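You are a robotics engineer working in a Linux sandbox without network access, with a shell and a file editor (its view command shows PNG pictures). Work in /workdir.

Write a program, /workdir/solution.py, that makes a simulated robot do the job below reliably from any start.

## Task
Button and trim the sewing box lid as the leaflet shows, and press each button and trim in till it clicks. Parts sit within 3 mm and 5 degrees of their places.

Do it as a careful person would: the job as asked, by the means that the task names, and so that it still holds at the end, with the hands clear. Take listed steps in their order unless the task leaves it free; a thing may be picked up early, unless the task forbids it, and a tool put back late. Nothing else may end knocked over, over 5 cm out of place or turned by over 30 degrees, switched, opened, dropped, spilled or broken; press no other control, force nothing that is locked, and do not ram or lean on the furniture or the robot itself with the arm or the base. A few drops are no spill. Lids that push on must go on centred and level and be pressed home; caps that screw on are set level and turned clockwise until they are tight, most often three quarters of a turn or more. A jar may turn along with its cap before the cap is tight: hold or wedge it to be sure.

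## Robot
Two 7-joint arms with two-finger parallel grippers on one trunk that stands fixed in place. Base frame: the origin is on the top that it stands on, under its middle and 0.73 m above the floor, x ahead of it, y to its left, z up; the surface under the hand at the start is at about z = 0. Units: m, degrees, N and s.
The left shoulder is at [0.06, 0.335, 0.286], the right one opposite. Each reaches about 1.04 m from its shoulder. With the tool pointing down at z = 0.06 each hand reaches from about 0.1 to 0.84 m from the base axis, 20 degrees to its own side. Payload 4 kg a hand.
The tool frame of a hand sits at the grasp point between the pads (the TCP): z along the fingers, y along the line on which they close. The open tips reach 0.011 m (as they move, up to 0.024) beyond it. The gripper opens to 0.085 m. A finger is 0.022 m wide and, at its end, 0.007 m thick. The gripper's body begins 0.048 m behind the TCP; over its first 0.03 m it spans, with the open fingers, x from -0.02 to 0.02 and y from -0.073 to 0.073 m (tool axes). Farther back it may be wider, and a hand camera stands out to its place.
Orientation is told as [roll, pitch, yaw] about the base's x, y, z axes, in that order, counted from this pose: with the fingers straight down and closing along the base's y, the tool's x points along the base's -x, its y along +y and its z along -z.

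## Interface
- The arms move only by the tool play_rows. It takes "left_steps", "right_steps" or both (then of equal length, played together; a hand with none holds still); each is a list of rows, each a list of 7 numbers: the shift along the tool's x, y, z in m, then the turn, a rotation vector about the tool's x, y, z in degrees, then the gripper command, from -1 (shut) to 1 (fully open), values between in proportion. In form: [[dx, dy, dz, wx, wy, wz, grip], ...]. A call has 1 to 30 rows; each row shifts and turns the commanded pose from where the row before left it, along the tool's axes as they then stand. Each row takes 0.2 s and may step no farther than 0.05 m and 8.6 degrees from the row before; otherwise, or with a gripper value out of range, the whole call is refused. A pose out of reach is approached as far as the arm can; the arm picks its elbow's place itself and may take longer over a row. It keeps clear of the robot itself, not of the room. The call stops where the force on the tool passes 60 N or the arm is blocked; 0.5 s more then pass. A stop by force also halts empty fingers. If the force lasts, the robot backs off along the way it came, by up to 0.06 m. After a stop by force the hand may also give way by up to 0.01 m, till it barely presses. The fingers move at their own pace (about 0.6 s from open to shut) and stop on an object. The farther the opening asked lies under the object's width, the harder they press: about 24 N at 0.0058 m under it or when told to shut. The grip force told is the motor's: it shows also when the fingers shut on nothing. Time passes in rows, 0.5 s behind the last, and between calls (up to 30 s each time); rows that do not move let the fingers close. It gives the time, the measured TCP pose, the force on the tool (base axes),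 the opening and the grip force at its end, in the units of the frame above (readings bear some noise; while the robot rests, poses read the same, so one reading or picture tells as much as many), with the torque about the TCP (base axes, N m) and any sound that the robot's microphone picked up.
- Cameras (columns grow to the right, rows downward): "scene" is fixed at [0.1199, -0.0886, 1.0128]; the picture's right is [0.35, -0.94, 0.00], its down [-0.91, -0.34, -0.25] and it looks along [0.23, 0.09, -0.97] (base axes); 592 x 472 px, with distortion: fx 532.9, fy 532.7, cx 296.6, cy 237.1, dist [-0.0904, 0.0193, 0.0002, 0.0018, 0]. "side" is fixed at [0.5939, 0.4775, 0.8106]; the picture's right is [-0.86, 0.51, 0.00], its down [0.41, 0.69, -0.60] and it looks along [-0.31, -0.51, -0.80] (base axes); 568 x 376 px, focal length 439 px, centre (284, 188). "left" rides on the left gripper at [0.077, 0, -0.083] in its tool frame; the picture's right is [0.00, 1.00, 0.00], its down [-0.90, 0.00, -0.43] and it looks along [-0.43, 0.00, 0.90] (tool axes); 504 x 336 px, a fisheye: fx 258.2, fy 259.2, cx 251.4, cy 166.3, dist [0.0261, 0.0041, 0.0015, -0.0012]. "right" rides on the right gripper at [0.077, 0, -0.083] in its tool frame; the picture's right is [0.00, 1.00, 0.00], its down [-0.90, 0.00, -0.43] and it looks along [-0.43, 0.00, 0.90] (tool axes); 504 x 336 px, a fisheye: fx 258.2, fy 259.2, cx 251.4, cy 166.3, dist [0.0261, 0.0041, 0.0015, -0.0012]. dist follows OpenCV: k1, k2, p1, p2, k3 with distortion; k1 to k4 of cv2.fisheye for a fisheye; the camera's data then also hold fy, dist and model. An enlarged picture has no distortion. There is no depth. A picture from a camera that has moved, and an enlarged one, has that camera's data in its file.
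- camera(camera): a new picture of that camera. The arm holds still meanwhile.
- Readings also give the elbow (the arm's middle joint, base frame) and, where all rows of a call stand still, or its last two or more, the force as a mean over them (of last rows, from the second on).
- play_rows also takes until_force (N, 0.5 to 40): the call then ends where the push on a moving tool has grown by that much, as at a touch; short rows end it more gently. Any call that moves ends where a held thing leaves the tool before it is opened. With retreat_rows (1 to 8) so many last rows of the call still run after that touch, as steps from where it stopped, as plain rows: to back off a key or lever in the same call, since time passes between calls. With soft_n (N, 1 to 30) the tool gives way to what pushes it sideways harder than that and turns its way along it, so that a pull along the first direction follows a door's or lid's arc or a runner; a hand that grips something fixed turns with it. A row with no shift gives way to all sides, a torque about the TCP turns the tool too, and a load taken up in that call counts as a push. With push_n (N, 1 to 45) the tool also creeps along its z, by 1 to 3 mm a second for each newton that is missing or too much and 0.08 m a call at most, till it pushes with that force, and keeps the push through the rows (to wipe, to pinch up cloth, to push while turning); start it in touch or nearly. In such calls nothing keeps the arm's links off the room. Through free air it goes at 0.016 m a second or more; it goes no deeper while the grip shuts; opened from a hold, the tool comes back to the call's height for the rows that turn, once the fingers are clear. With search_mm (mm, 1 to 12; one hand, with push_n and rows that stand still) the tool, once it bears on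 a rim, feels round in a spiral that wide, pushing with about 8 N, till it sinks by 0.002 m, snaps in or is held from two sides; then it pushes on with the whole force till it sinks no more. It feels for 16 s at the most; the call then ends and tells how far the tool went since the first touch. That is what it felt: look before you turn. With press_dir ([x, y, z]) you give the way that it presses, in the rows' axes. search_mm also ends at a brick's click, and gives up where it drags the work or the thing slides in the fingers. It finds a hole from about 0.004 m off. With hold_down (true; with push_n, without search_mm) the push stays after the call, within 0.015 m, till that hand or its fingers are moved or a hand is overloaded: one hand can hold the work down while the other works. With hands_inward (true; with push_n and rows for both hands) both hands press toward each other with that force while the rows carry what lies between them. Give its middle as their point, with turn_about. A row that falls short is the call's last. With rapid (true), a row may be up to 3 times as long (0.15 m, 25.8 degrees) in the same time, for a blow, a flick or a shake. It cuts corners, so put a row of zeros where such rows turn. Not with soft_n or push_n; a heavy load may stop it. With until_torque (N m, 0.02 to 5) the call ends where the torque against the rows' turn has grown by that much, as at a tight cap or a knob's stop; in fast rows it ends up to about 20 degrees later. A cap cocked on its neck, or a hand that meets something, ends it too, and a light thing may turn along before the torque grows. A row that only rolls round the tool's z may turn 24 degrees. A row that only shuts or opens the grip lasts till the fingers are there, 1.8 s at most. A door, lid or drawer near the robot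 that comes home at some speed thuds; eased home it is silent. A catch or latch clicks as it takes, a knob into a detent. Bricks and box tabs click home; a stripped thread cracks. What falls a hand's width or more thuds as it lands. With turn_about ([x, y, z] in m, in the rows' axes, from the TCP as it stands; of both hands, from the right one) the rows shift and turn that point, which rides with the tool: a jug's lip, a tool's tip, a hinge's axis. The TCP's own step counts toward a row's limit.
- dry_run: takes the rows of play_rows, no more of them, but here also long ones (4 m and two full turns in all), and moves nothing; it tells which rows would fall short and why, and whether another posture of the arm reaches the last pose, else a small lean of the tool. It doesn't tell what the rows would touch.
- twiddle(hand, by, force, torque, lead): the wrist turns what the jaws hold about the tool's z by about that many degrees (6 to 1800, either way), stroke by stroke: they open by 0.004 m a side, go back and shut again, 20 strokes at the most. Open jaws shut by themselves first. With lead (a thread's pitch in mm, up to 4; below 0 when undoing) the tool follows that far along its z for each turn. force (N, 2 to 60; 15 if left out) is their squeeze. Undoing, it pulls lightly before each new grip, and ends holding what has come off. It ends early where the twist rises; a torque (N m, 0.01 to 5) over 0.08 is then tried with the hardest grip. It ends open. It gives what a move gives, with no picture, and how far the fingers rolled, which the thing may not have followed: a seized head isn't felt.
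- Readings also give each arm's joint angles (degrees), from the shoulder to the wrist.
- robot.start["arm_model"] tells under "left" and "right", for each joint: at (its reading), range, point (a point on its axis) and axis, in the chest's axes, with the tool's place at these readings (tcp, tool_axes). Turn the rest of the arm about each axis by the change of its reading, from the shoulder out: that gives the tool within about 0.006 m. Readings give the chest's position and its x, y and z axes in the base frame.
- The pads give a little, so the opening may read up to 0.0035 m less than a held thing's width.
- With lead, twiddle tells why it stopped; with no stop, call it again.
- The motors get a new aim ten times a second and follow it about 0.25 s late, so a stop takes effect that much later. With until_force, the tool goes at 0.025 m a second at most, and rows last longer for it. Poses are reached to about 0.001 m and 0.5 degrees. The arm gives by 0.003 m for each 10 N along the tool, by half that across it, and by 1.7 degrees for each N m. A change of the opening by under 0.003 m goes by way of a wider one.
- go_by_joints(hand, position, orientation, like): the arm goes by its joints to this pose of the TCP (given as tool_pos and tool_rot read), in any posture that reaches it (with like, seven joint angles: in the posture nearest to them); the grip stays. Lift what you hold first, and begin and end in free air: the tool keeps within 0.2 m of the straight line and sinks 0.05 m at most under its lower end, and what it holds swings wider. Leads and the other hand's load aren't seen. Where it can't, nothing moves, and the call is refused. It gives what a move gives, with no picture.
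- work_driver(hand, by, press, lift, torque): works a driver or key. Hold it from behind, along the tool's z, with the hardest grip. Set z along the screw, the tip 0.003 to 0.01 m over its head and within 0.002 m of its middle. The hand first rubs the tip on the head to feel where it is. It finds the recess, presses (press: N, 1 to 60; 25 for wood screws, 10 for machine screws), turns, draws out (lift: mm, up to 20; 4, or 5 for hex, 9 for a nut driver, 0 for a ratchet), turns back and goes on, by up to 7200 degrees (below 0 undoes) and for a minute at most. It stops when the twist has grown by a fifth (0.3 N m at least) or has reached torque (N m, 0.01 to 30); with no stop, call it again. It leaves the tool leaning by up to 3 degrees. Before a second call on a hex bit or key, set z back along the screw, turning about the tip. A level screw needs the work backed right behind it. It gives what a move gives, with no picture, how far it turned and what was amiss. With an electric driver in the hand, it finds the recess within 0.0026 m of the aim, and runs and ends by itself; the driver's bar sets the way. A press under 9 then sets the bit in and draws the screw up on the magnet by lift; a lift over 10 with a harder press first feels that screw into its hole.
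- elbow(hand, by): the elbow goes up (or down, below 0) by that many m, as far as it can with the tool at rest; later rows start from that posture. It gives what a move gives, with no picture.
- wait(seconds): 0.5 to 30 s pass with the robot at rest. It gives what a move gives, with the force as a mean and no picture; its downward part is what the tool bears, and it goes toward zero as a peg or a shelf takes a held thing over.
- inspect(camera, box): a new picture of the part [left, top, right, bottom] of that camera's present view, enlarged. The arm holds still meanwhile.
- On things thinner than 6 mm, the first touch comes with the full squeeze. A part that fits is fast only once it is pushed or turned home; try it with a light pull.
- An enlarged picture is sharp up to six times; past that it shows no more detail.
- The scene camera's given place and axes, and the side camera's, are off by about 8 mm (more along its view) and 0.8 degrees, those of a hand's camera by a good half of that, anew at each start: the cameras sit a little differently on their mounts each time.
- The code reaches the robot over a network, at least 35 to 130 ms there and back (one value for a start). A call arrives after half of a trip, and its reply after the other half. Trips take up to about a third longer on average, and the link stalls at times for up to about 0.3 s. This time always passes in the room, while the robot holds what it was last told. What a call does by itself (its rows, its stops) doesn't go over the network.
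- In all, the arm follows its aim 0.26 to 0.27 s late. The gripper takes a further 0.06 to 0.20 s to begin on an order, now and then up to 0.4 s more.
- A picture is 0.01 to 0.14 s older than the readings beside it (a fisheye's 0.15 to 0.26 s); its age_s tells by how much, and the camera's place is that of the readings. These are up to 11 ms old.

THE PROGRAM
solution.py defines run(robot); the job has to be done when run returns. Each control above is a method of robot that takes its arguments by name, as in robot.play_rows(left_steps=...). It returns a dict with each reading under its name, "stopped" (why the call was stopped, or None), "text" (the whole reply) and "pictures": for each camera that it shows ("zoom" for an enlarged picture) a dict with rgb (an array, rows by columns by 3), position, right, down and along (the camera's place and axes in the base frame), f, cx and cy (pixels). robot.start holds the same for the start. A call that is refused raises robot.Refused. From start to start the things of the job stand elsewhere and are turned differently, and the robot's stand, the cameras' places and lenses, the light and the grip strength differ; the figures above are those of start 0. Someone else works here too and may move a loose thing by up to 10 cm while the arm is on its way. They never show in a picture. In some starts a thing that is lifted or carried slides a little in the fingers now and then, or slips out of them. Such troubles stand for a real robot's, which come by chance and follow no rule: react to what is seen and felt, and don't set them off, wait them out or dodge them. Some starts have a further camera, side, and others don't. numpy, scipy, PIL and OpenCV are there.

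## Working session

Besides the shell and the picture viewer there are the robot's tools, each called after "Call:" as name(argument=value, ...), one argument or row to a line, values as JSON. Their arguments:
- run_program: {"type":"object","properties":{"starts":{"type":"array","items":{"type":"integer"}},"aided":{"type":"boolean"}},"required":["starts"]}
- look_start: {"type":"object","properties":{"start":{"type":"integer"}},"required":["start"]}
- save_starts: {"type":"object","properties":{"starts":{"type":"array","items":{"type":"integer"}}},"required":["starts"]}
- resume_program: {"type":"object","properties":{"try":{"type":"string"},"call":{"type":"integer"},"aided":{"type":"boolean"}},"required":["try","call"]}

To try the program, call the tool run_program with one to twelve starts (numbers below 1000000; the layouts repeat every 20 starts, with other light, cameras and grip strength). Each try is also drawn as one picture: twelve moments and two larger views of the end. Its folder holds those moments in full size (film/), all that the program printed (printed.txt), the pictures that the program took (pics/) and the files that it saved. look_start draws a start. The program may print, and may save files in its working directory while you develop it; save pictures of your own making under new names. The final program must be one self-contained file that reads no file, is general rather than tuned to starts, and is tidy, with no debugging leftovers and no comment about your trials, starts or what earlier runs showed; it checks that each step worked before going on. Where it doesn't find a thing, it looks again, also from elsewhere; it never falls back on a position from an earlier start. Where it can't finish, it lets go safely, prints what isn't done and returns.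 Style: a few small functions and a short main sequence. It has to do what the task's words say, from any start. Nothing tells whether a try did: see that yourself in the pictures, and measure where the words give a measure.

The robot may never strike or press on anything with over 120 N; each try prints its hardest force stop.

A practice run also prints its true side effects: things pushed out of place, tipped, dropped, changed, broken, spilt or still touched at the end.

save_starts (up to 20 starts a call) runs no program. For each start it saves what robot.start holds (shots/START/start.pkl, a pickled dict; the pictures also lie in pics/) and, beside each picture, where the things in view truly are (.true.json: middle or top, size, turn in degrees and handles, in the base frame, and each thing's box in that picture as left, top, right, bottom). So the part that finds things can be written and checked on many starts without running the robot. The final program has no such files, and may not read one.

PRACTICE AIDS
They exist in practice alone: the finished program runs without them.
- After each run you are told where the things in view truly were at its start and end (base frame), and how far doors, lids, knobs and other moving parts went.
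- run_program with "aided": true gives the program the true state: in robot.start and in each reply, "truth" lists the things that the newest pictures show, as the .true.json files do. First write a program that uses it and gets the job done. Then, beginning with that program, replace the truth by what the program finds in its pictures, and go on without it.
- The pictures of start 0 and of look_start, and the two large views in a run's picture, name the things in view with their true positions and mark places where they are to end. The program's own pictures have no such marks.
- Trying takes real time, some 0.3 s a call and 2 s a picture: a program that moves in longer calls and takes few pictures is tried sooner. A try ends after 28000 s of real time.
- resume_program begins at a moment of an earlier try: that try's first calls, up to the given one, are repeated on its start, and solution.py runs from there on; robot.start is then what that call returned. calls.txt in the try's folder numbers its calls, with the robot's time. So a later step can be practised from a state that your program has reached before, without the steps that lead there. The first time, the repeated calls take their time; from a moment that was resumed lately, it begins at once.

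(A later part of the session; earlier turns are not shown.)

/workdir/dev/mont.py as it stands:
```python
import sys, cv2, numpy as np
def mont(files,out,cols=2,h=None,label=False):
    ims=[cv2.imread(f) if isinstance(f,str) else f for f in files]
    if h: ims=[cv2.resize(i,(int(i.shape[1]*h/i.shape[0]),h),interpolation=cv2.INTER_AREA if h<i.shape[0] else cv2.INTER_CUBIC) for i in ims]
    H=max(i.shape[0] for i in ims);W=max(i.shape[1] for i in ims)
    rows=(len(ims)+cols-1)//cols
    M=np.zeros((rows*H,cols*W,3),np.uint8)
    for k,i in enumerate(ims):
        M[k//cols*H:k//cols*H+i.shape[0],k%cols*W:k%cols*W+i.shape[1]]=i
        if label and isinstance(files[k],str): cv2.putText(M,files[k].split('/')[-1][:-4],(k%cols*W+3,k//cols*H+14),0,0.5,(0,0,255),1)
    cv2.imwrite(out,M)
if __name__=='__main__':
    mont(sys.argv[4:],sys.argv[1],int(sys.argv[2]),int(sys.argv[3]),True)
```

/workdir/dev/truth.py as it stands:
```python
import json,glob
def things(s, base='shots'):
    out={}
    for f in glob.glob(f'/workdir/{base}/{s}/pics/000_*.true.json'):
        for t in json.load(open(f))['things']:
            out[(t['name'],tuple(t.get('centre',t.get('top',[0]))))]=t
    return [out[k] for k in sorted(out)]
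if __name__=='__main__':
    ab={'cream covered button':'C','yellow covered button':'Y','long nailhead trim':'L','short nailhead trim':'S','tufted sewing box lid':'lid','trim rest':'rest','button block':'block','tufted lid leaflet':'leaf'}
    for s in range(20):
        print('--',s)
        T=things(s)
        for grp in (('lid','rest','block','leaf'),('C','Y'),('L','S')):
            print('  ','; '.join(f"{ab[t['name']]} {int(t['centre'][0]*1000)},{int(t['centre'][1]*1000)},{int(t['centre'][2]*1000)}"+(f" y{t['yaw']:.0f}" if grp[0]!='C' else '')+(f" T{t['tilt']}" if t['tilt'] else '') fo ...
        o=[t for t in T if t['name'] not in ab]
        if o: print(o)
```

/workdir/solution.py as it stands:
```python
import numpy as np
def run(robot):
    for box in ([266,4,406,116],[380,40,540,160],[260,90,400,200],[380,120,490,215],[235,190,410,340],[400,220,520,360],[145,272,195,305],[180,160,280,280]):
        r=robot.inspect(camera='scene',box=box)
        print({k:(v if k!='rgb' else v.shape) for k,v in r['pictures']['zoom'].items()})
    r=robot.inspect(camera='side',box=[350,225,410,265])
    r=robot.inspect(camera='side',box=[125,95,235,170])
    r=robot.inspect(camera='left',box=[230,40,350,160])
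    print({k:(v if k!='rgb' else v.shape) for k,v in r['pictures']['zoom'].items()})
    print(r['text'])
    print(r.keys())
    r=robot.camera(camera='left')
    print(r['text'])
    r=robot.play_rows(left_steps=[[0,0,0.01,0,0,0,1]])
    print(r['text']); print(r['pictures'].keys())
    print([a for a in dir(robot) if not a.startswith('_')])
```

View /workdir/dev/a.png

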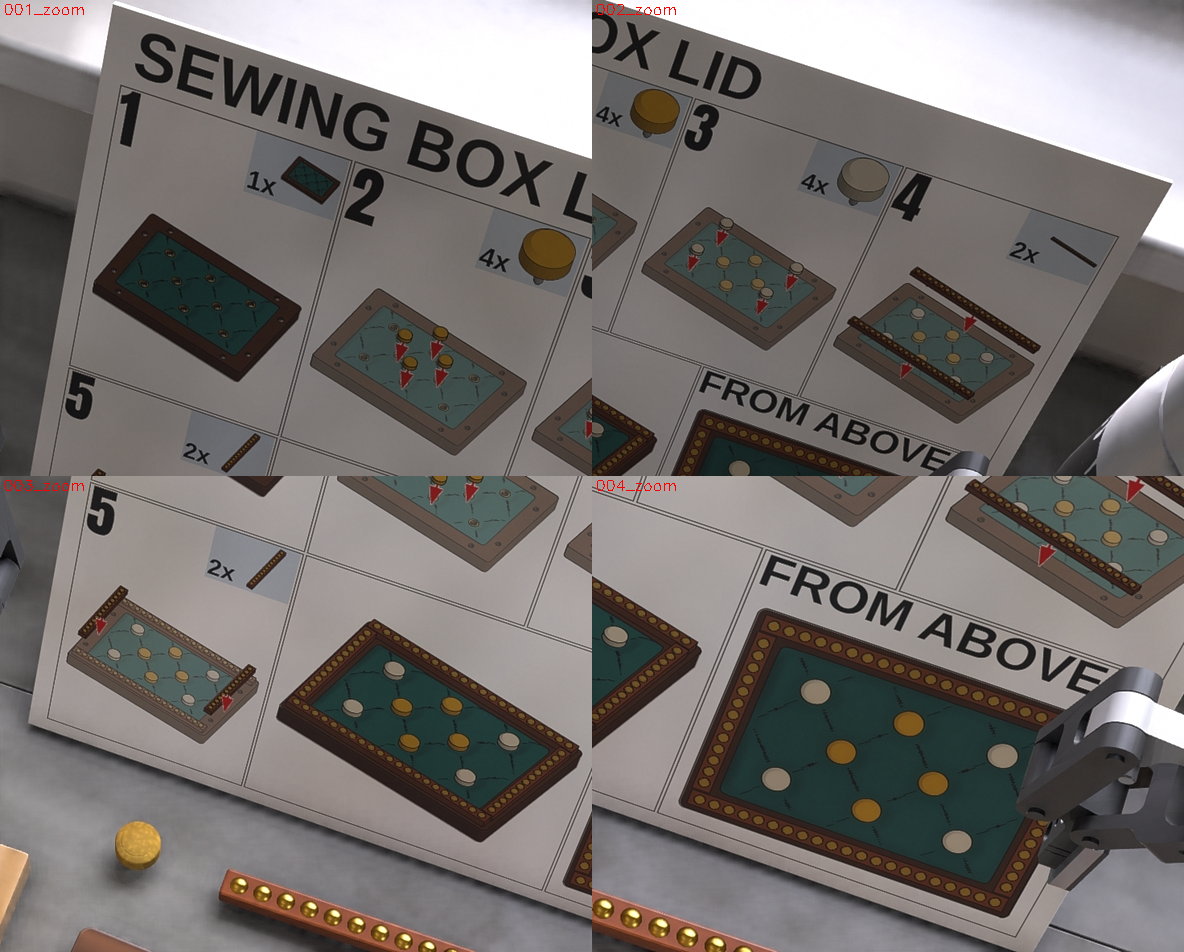

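View /workdir/dev/b.png

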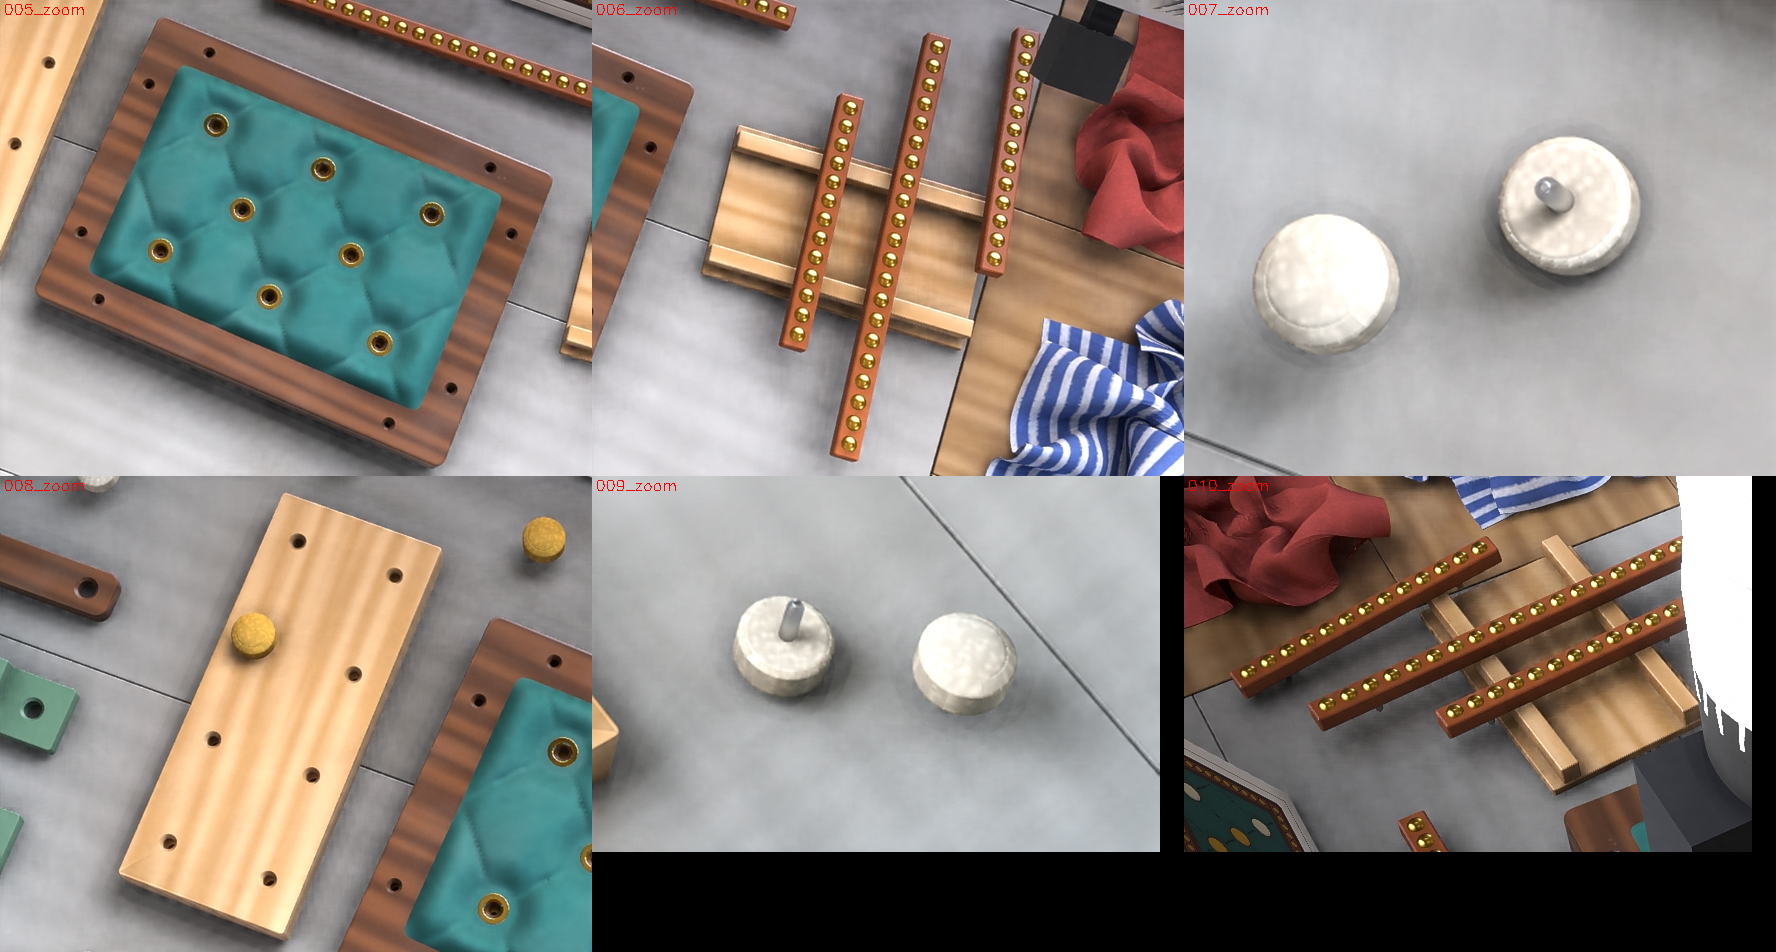

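View /workdir/dev/m4.png

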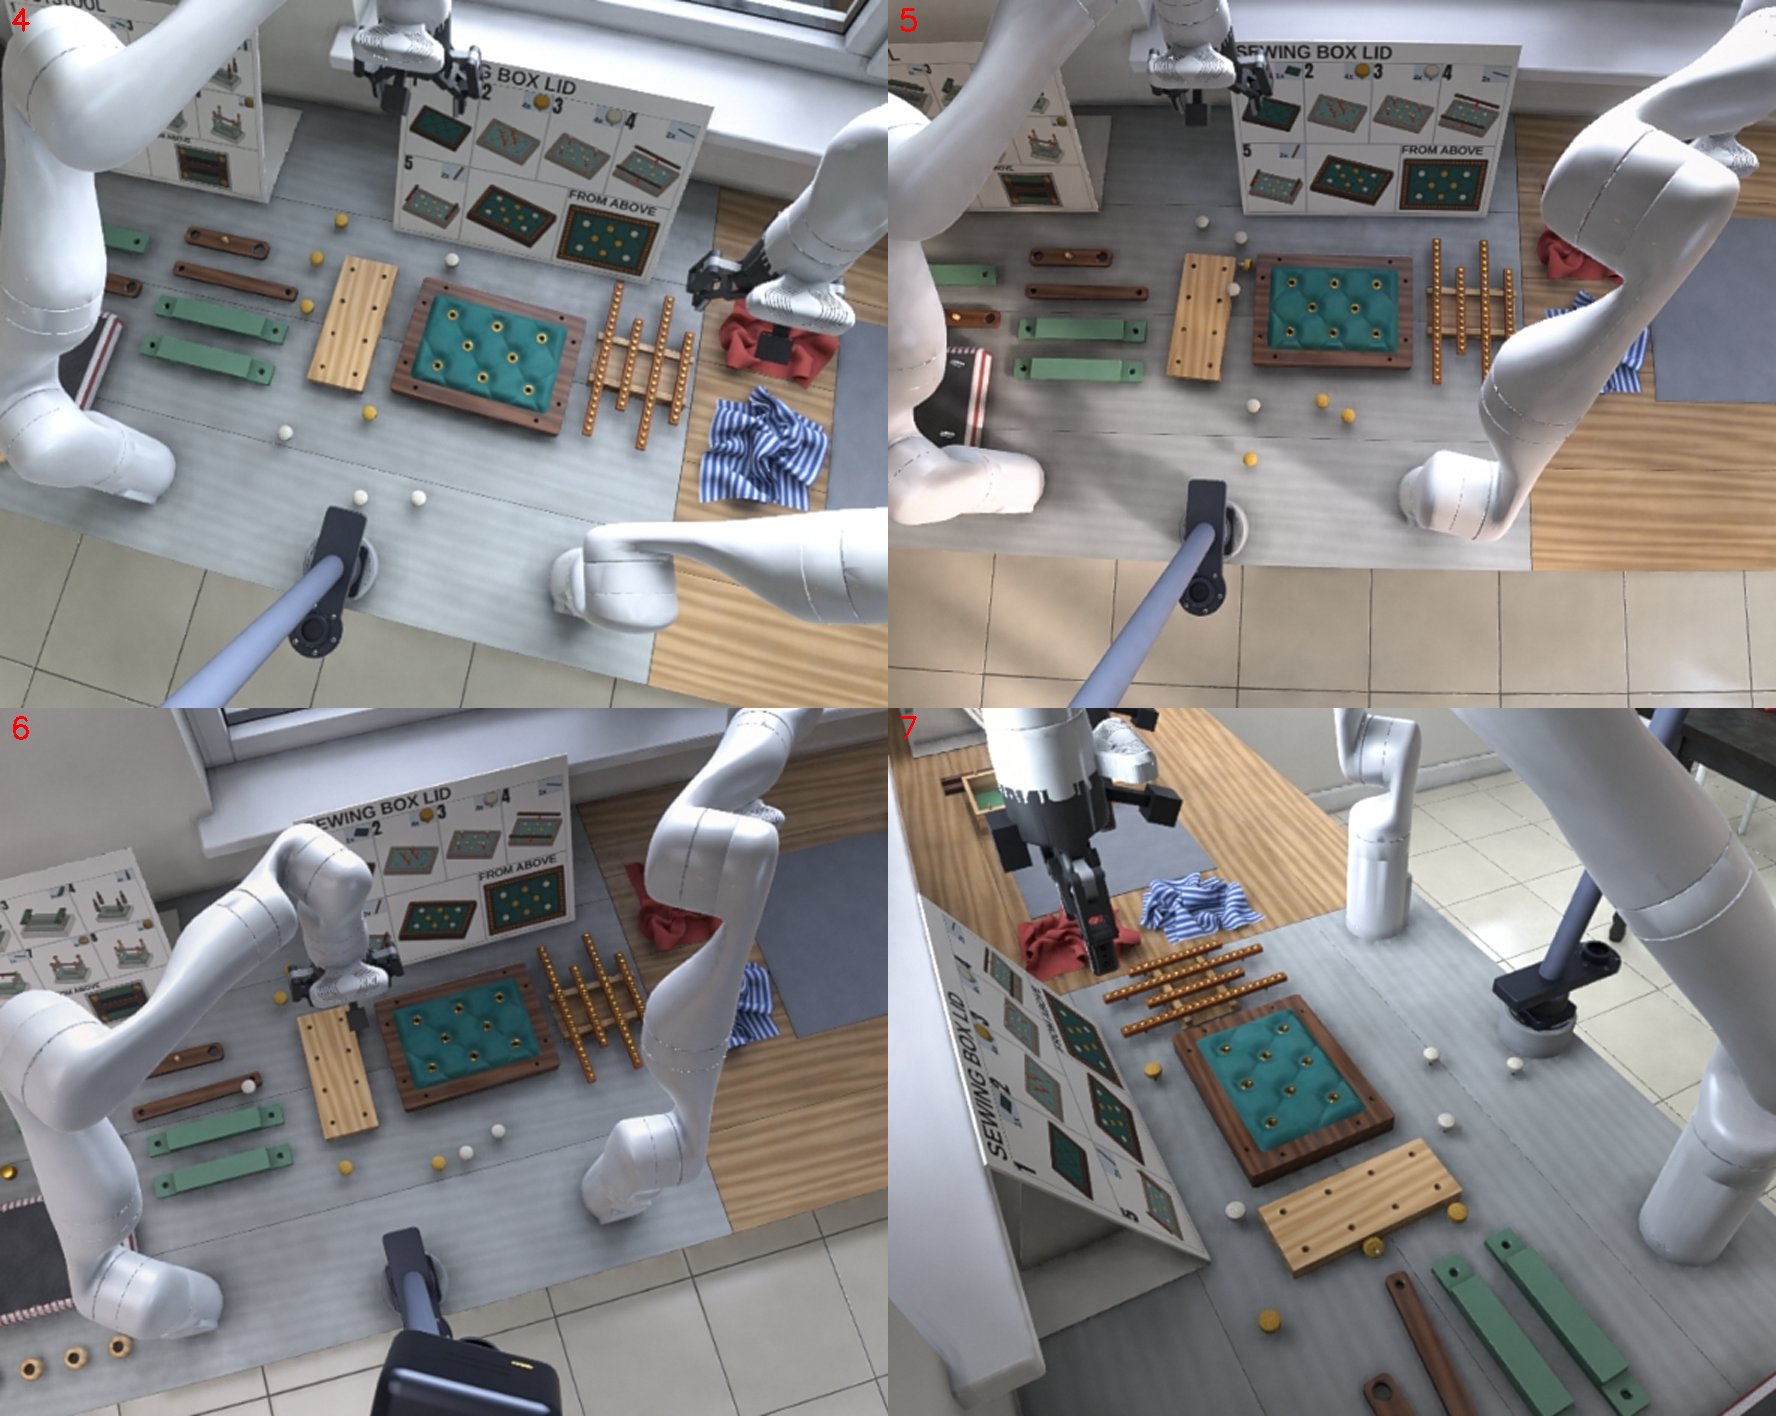

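View /workdir/dev/m8.png

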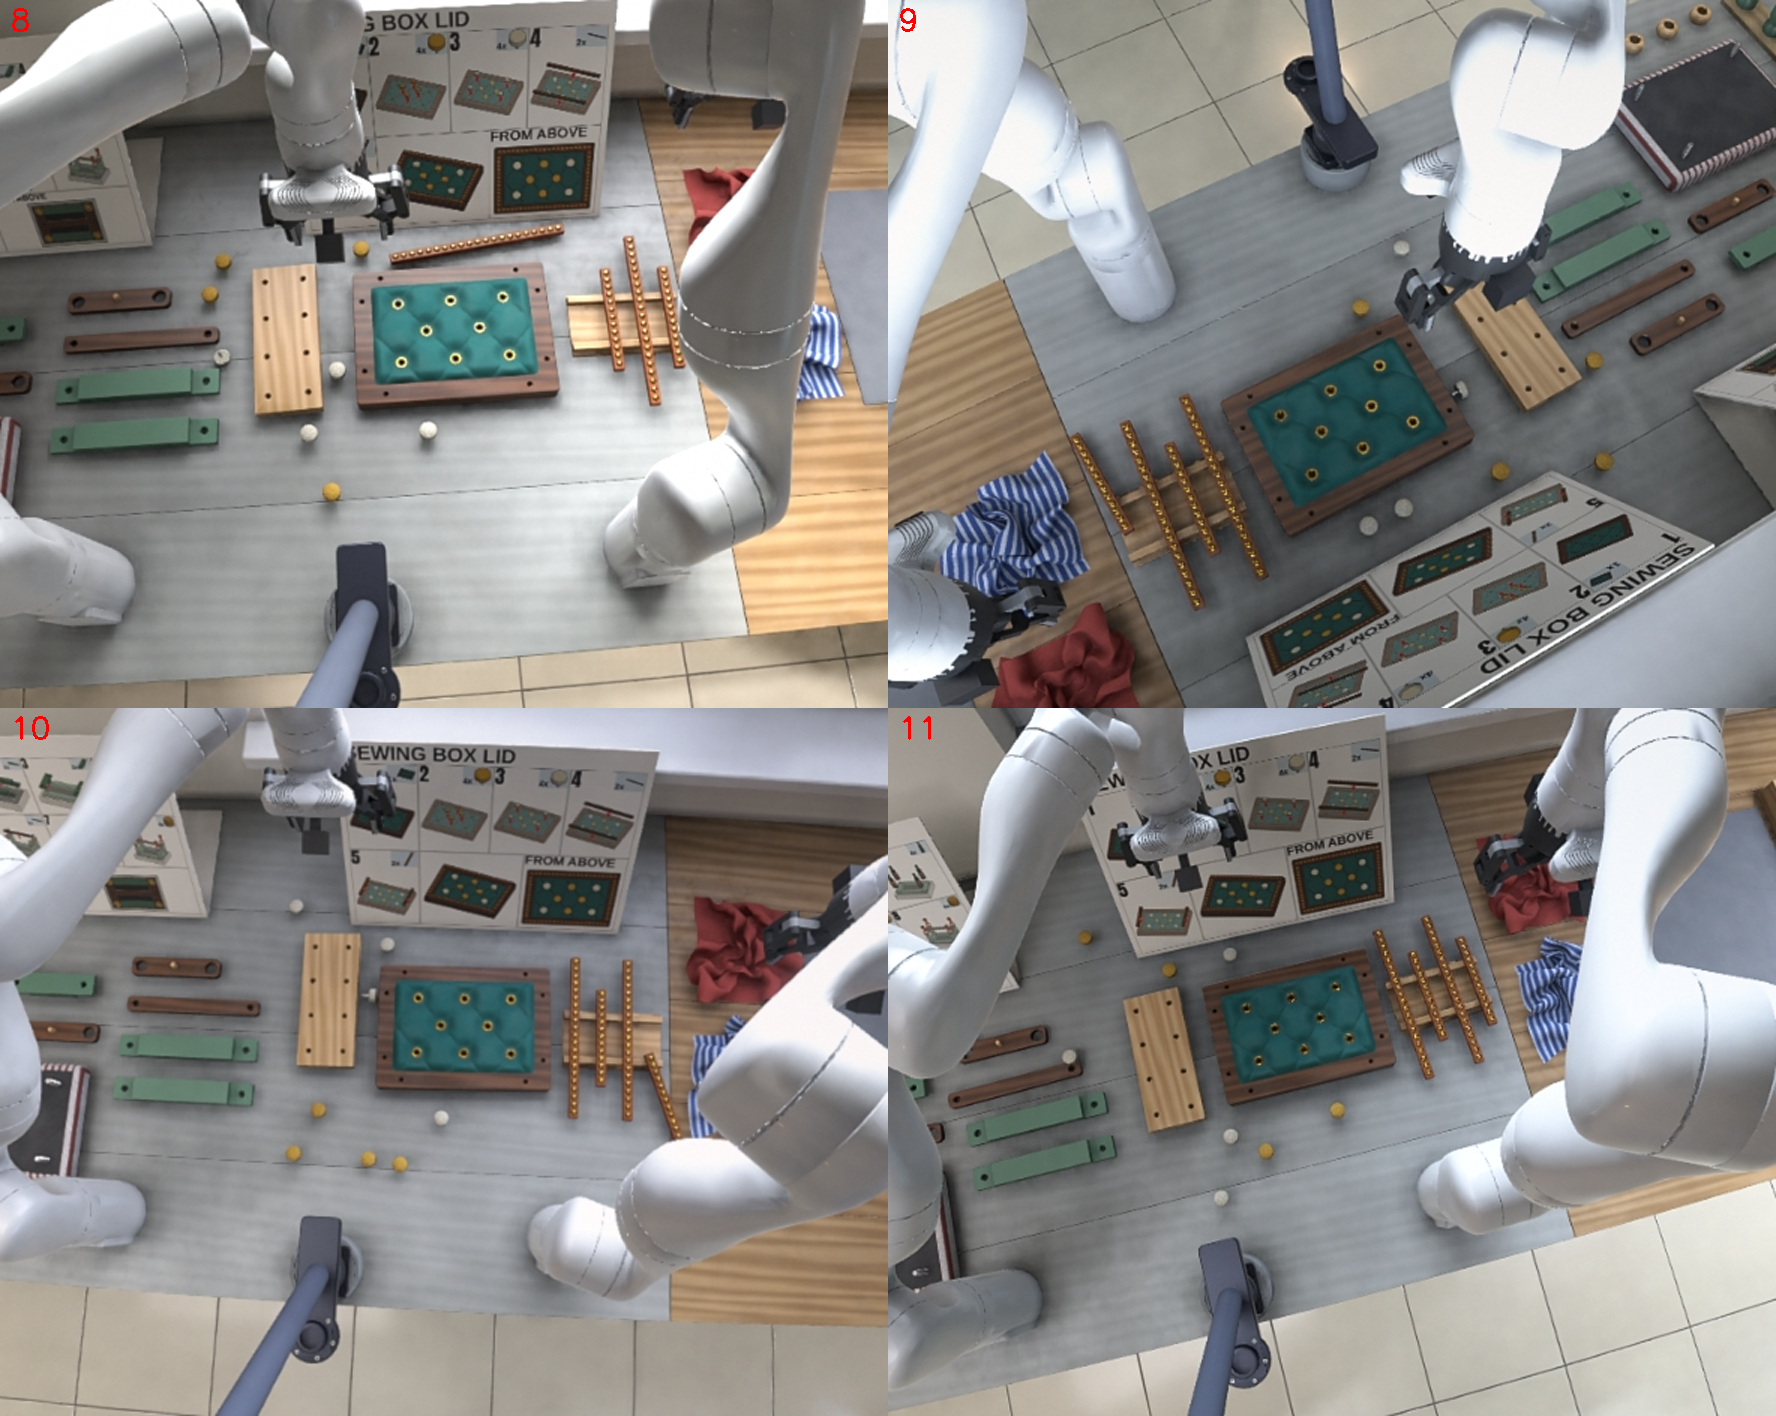

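View /workdir/dev/m12.png

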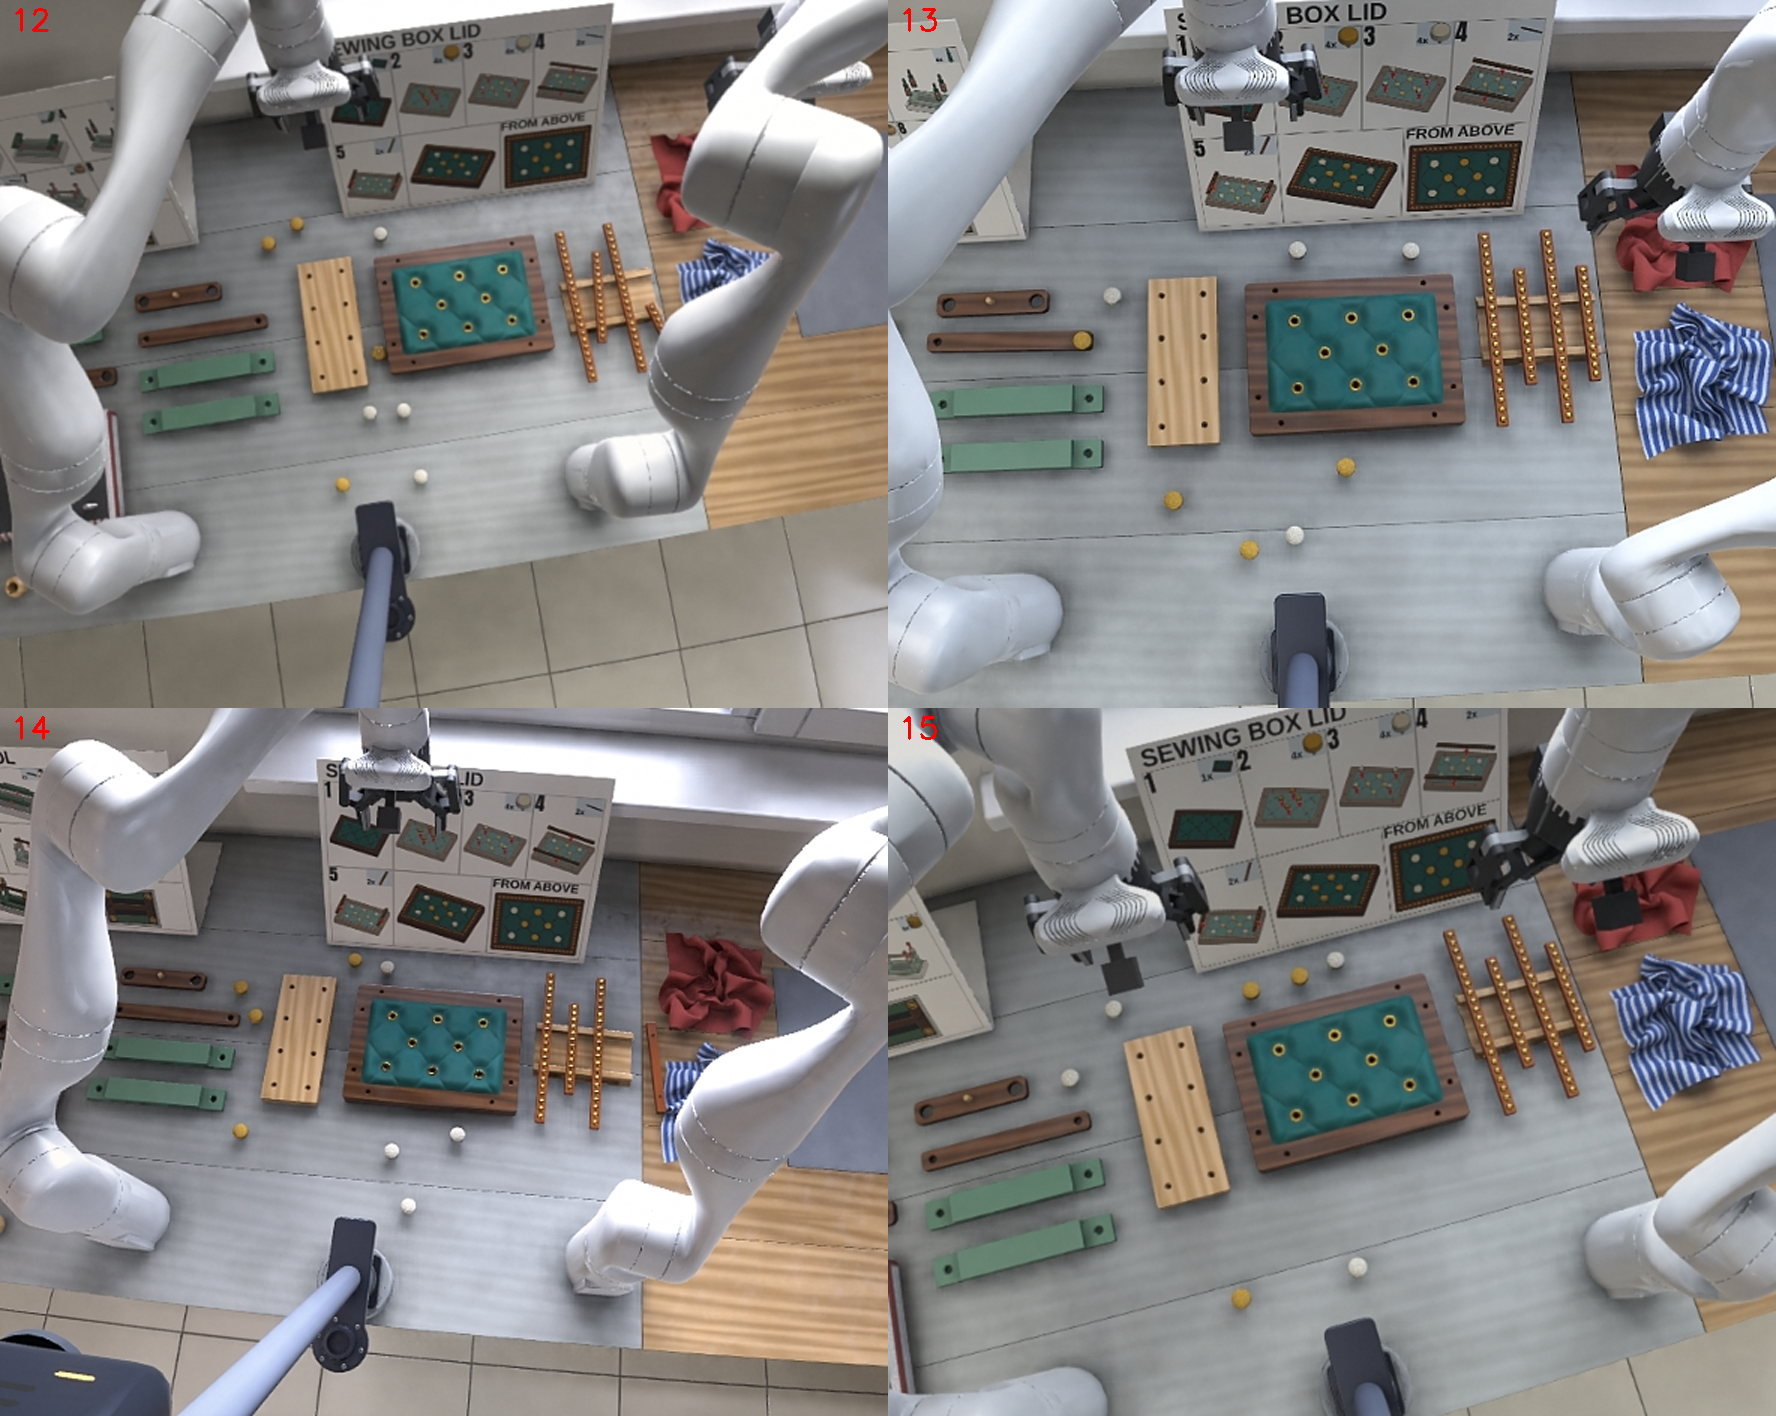

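View /workdir/dev/m16.png

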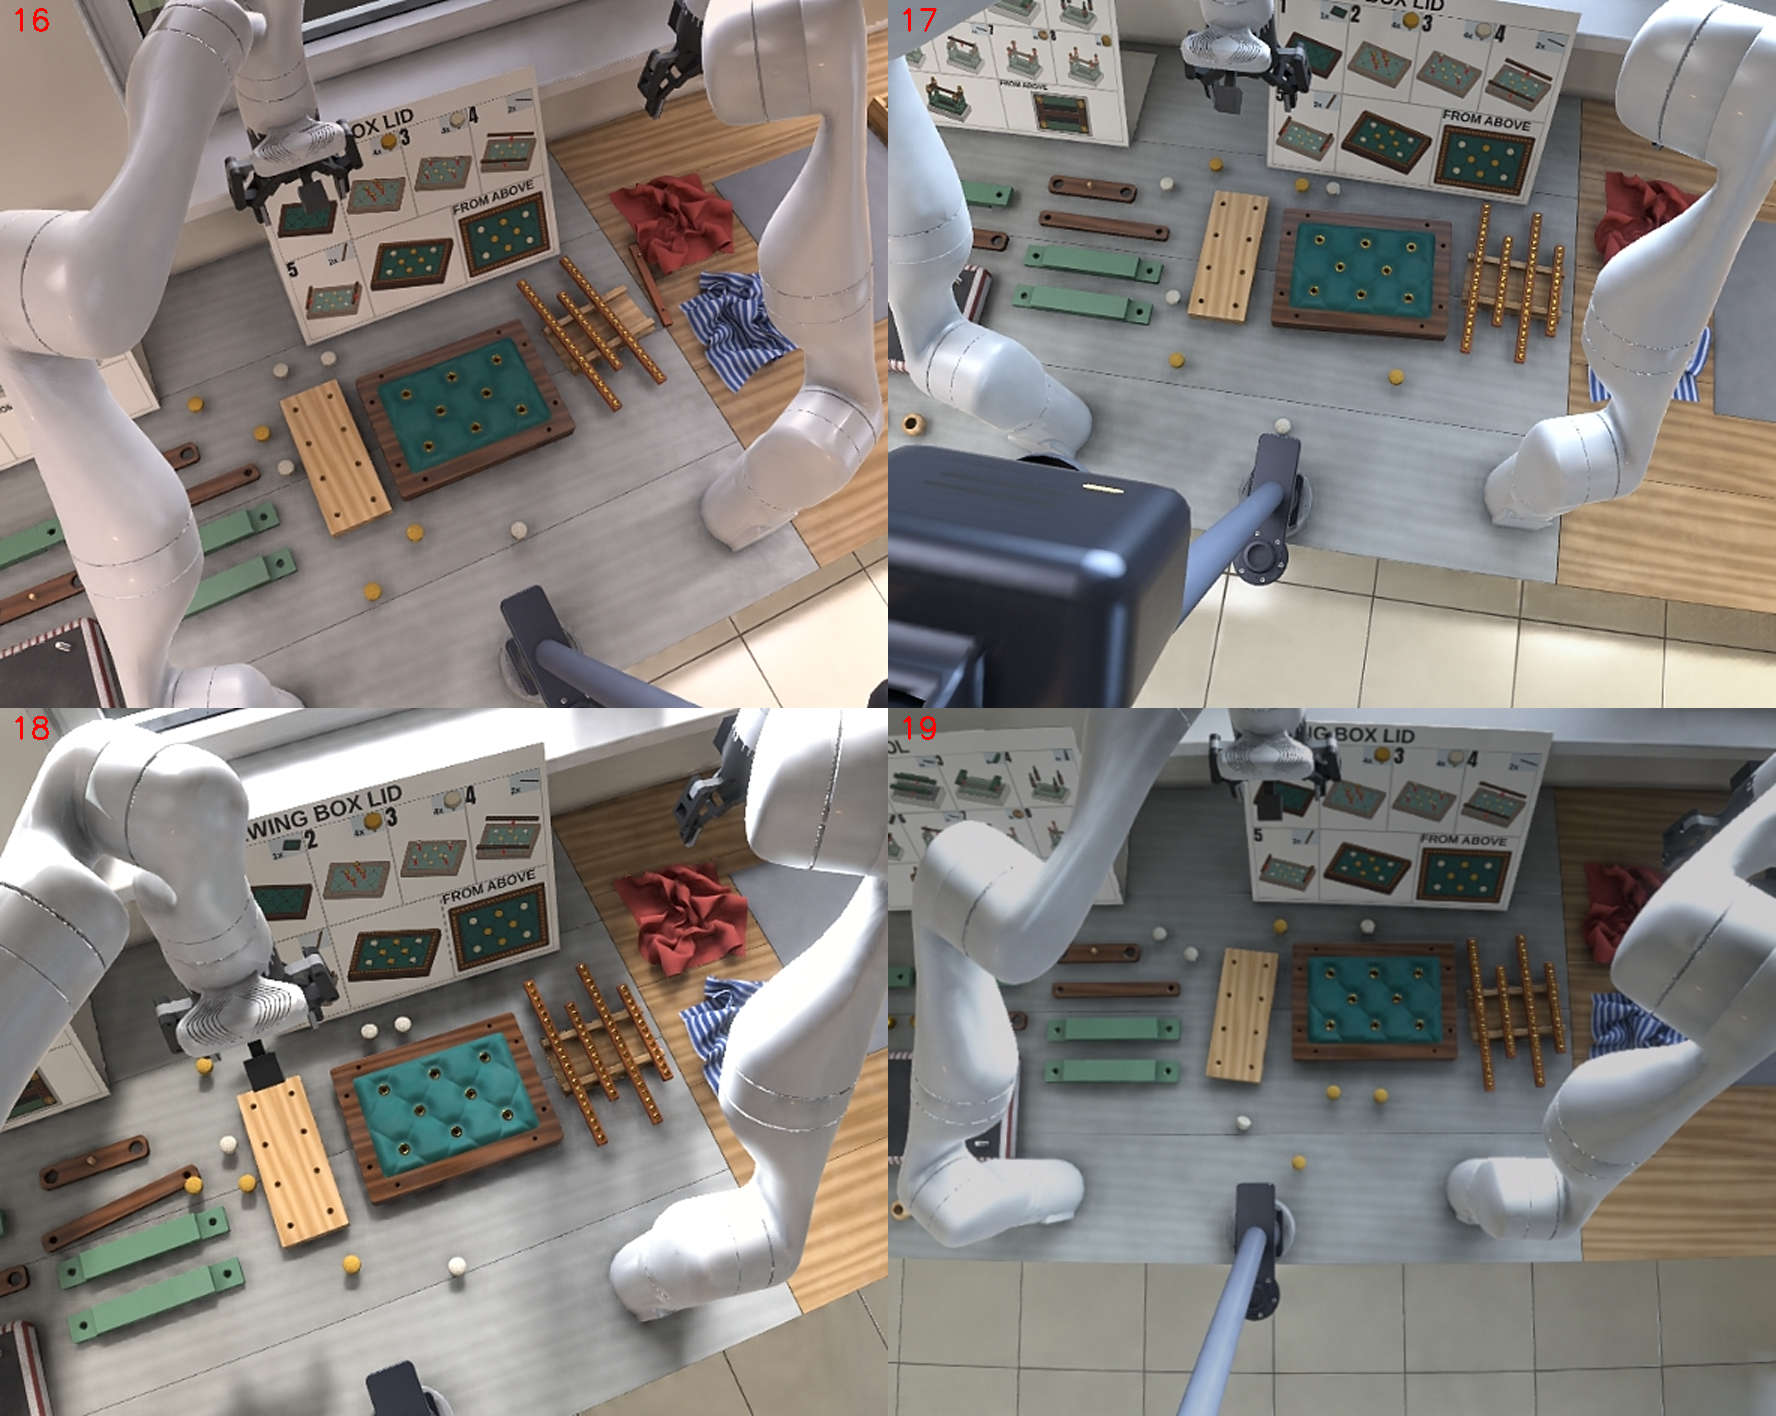

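```bash
cd /workdir
cat > dev/lib0.py <<'E'
import pickle, time
import numpy as np, cv2
from scipy.spatial.transform import Rotation as Rot
np.set_printoptions(precision=4, suppress=True, linewidth=200)
DOWN=np.diag([-1.,1,-1])
def ori(yaw=0,pitch=0,roll=0):
    return Rot.from_euler('xyz',[roll,pitch,yaw],degrees=True).as_matrix()@DOWN
def euler(R): return Rot.from_matrix(R@DOWN).as_euler('xyz',degrees=True)
def axes(pic): return np.column_stack([pic['right'],pic['down'],pic['along']])
def project(pic,P):
    q=(np.atleast_2d(P)-pic['position'])@axes(pic)
    if pic.get('model')=='fisheye':
        r=np.hypot(q[:,0],q[:,1]); t=np.arctan2(r,q[:,2]); k=pic['dist']
        xy=q[:,:2]*(t*(1+k[0]*t**2+k[1]*t**4+k[2]*t**6+k[3]*t**8)/np.maximum(r,1e-9))[:,None]
    else:
        xy=q[:,:2]/q[:,2:]
        if pic.get('model')=='radial':
            r2=(xy**2).sum(1,keepdims=True);k=pic['dist']; xy=xy*(1+k[0]*r2+k[1]*r2**2)
    return xy*[pic['f'],pic.get('fy',pic['f'])]+[pic['cx'],pic['cy']]
class Bot:
    def __init__(s,robot):
        s.r=robot; s.st=robot.start; s.log=[]
        if 'left_tool_pos' not in s.st: s.st=robot.wait(seconds=0.5)
        s.grip={h:(s.st[h+'_gripper_width']/0.0425-1 if s.st[h+'_finger_force']<3 else -1) for h in('left','right')}
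        s.cams={c:robot.start.get('pictures',{}).get(c) or robot.camera(camera=c)['pictures'][c] for c in('left','right','scene')}
        s.mount={}
        for h in('left','right'):
            p,R=s.pose(h); c=s.cams[h]; s.mount[h]=(R.T@(c['position']-p),R.T@axes(c))
        s.truth=robot.start.get('truth')
    def pose(s,h):
        r=s.st[h+'_tool_rot']; return np.array(s.st[h+'_tool_pos']),ori(r[2],r[1],r[0])
    def rows(s,h,way,step=0.045,turn=8):
        p,R=s.pose(h); out=[]
        for q,Q in way:
            q=p if q is None else np.array(q,float); Q=R if Q is None else Q
            w=Rot.from_matrix(R.T@Q).as_rotvec(degrees=True)
            n=int(max(1,np.ceil(np.linalg.norm(q-p)/step),np.ceil(np.linalg.norm(w)/turn)))
            for i in range(n):
                Ri=R@Rot.from_rotvec(w*i/n,degrees=True).as_matrix()
                out.append([*map(float,Ri.T@(q-p)/n),*map(float,w/n),float(np.clip(s.grip[h],-1,1))])
            p,R=q,Q
        return out
    def play(s,h,rows,**k):
        for i in range(0,len(rows),30):
            s.st=s.r.play_rows(**{h+'_steps':rows[i:i+30]},**k)
            if s.st['stopped']: print('STOP',s.st['stopped']); break
        return s.st
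    def go(s,h,p=None,R=None,step=0.045,**k): return s.play(h,s.rows(h,[(p,R)],step),**k)
    def path(s,h,way,**k): return s.play(h,s.rows(h,way),**k)
    def dry(s,h,way): return s.r.dry_run(**{h+'_steps':s.rows(h,way,9,170)})
    def jaw(s,h,w,n=1):
        s.grip[h]=float(np.clip(w/0.0425-1,-1,1)); return s.play(h,[[0,0,0,0,0,0,s.grip[h]]]*n)
    def campose(s,c):
        d=dict(s.cams[c])
        if c in s.mount:
            p,R=s.pose(c); t,M=s.mount[c]; A=R@M
            d.update(position=p+R@t,right=A[:,0],down=A[:,1],along=A[:,2])
        return d
    def keep(s,r,key,c,tag):
        pic=dict(r['pictures'][key]); pic.update(cam=c,tag=tag,state={k:v for k,v in s.st.items() if k not in('pictures','truth','text')},truth=r.get('truth'))
        s.truth=r.get('truth'); s.log.append(pic); return pic
    def pic(s,c,tag=''): return s.keep(s.r.camera(camera=c),c,c,tag)
    def zoom(s,c,P,rad,tag=''):
        d=s.campose(c); u=project(d,P)[0]; a=d['f']*np.arctan(rad/np.linalg.norm(P-d['position']))
        H,W=d['rgb'].shape[:2]
        box=[int(max(0,u[0]-a)),int(max(0,u[1]-a)),int(min(W,u[0]+a)),int(min(H,u[1]+a))]
        try: return s.keep(s.r.inspect(camera=c,box=box),'zoom',c,tag)
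        except s.r.Refused as e: print('refused',box,e)
    def say(s,h,tag=''):
        st=s.st; known=('time_s','left_','right_','chest','left joints','right joints')
        extra=[l for l in st['text'].split('\n') if not l.startswith(known)]
        print(tag,'t',st['time_s'],st[h+'_tool_pos'],st[h+'_tool_rot'],'F',st[h+'_ft_force'],'w',st[h+'_gripper_width'],st[h+'_finger_force'],'J',np.round(st[h+'_joint angles']).astype(int),extra or '')
    def find(s,name,near=None):
        c=[t for t in s.truth if name in t['name']]
        return min(c,key=lambda t:0 if near is None else np.linalg.norm(np.array(t['centre'][:2])-near[:2])) if c else None
    def save(s): pickle.dump(s.log,open('log.pkl','wb'))
    def aim(s,h,P,yaw,dist,pitch=0):
        R=ori(yaw,pitch); t,M=s.mount[h]
        return np.array(P)-R@M[:,2]*dist-R@t,R
def run(robot):
    b=Bot(robot)
    try: main(b)
    finally: b.save()
E
cat > dev/e1.py <<'E'
def main(b):
    print(type(b.truth), len(b.truth))
    lid=np.array(b.find('sewing box lid')['centre']); lid[2]=0.03
    b.go('right',[0.35,-0.5,0.25],ori(0)); b.say('right')
    h='left'
    for yaw in (0,90,180,270):
        p,R=b.aim(h,lid,yaw,0.27,10)
        print(b.dry(h,[(p,R)])['text'])
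        b.go(h,p,R); b.say(h,f'yaw{yaw} {p}')
        b.zoom(h,lid,0.17,'lid')
        if yaw==0: b.zoom(h,lid,0.17,'lid'); b.pic(h,'lid')
    b.path(h,[([0.35,0,0.2],ori(180)),([0.35,0.3,0.25],ori(90))]); b.say(h)
    h='right'
    for yaw in (0,90,180,270):
        p,R=b.aim(h,lid,yaw,0.27,10)
        print(b.dry(h,[(p,R)])['text'])
        b.go(h,p,R); b.say(h,f'yaw{yaw} {p}')
        b.zoom(h,lid,0.17,'lid')
    b.go(h,[0.35,-0.25,0.15],ori(180))
    R=ori(-90,-65)
    b.path('left',[([0.35,0.2,0.3],ori(180)),([0.35,0.2,0.3],ori(270)),([0.35,0.1,0.33],R)]); b.say('left')
    for yaw,w in ((180,0.085),(90,0.085),(90,0.035),(90,0.0)):
        b.go(h,[0.35,-0.25,0.15],ori(yaw)); b.jaw(h,w); b.say(h)
        b.zoom('left',np.array([0.35,-0.25,0.25]),0.15,'hand')
        b.zoom('left',np.array([0.35,-0.25,0.16]),0.06,'hand')
    b.pic('scene')
E
cat dev/lib0.py dev/e1.py > solution.py
```

```text
(no output)
```

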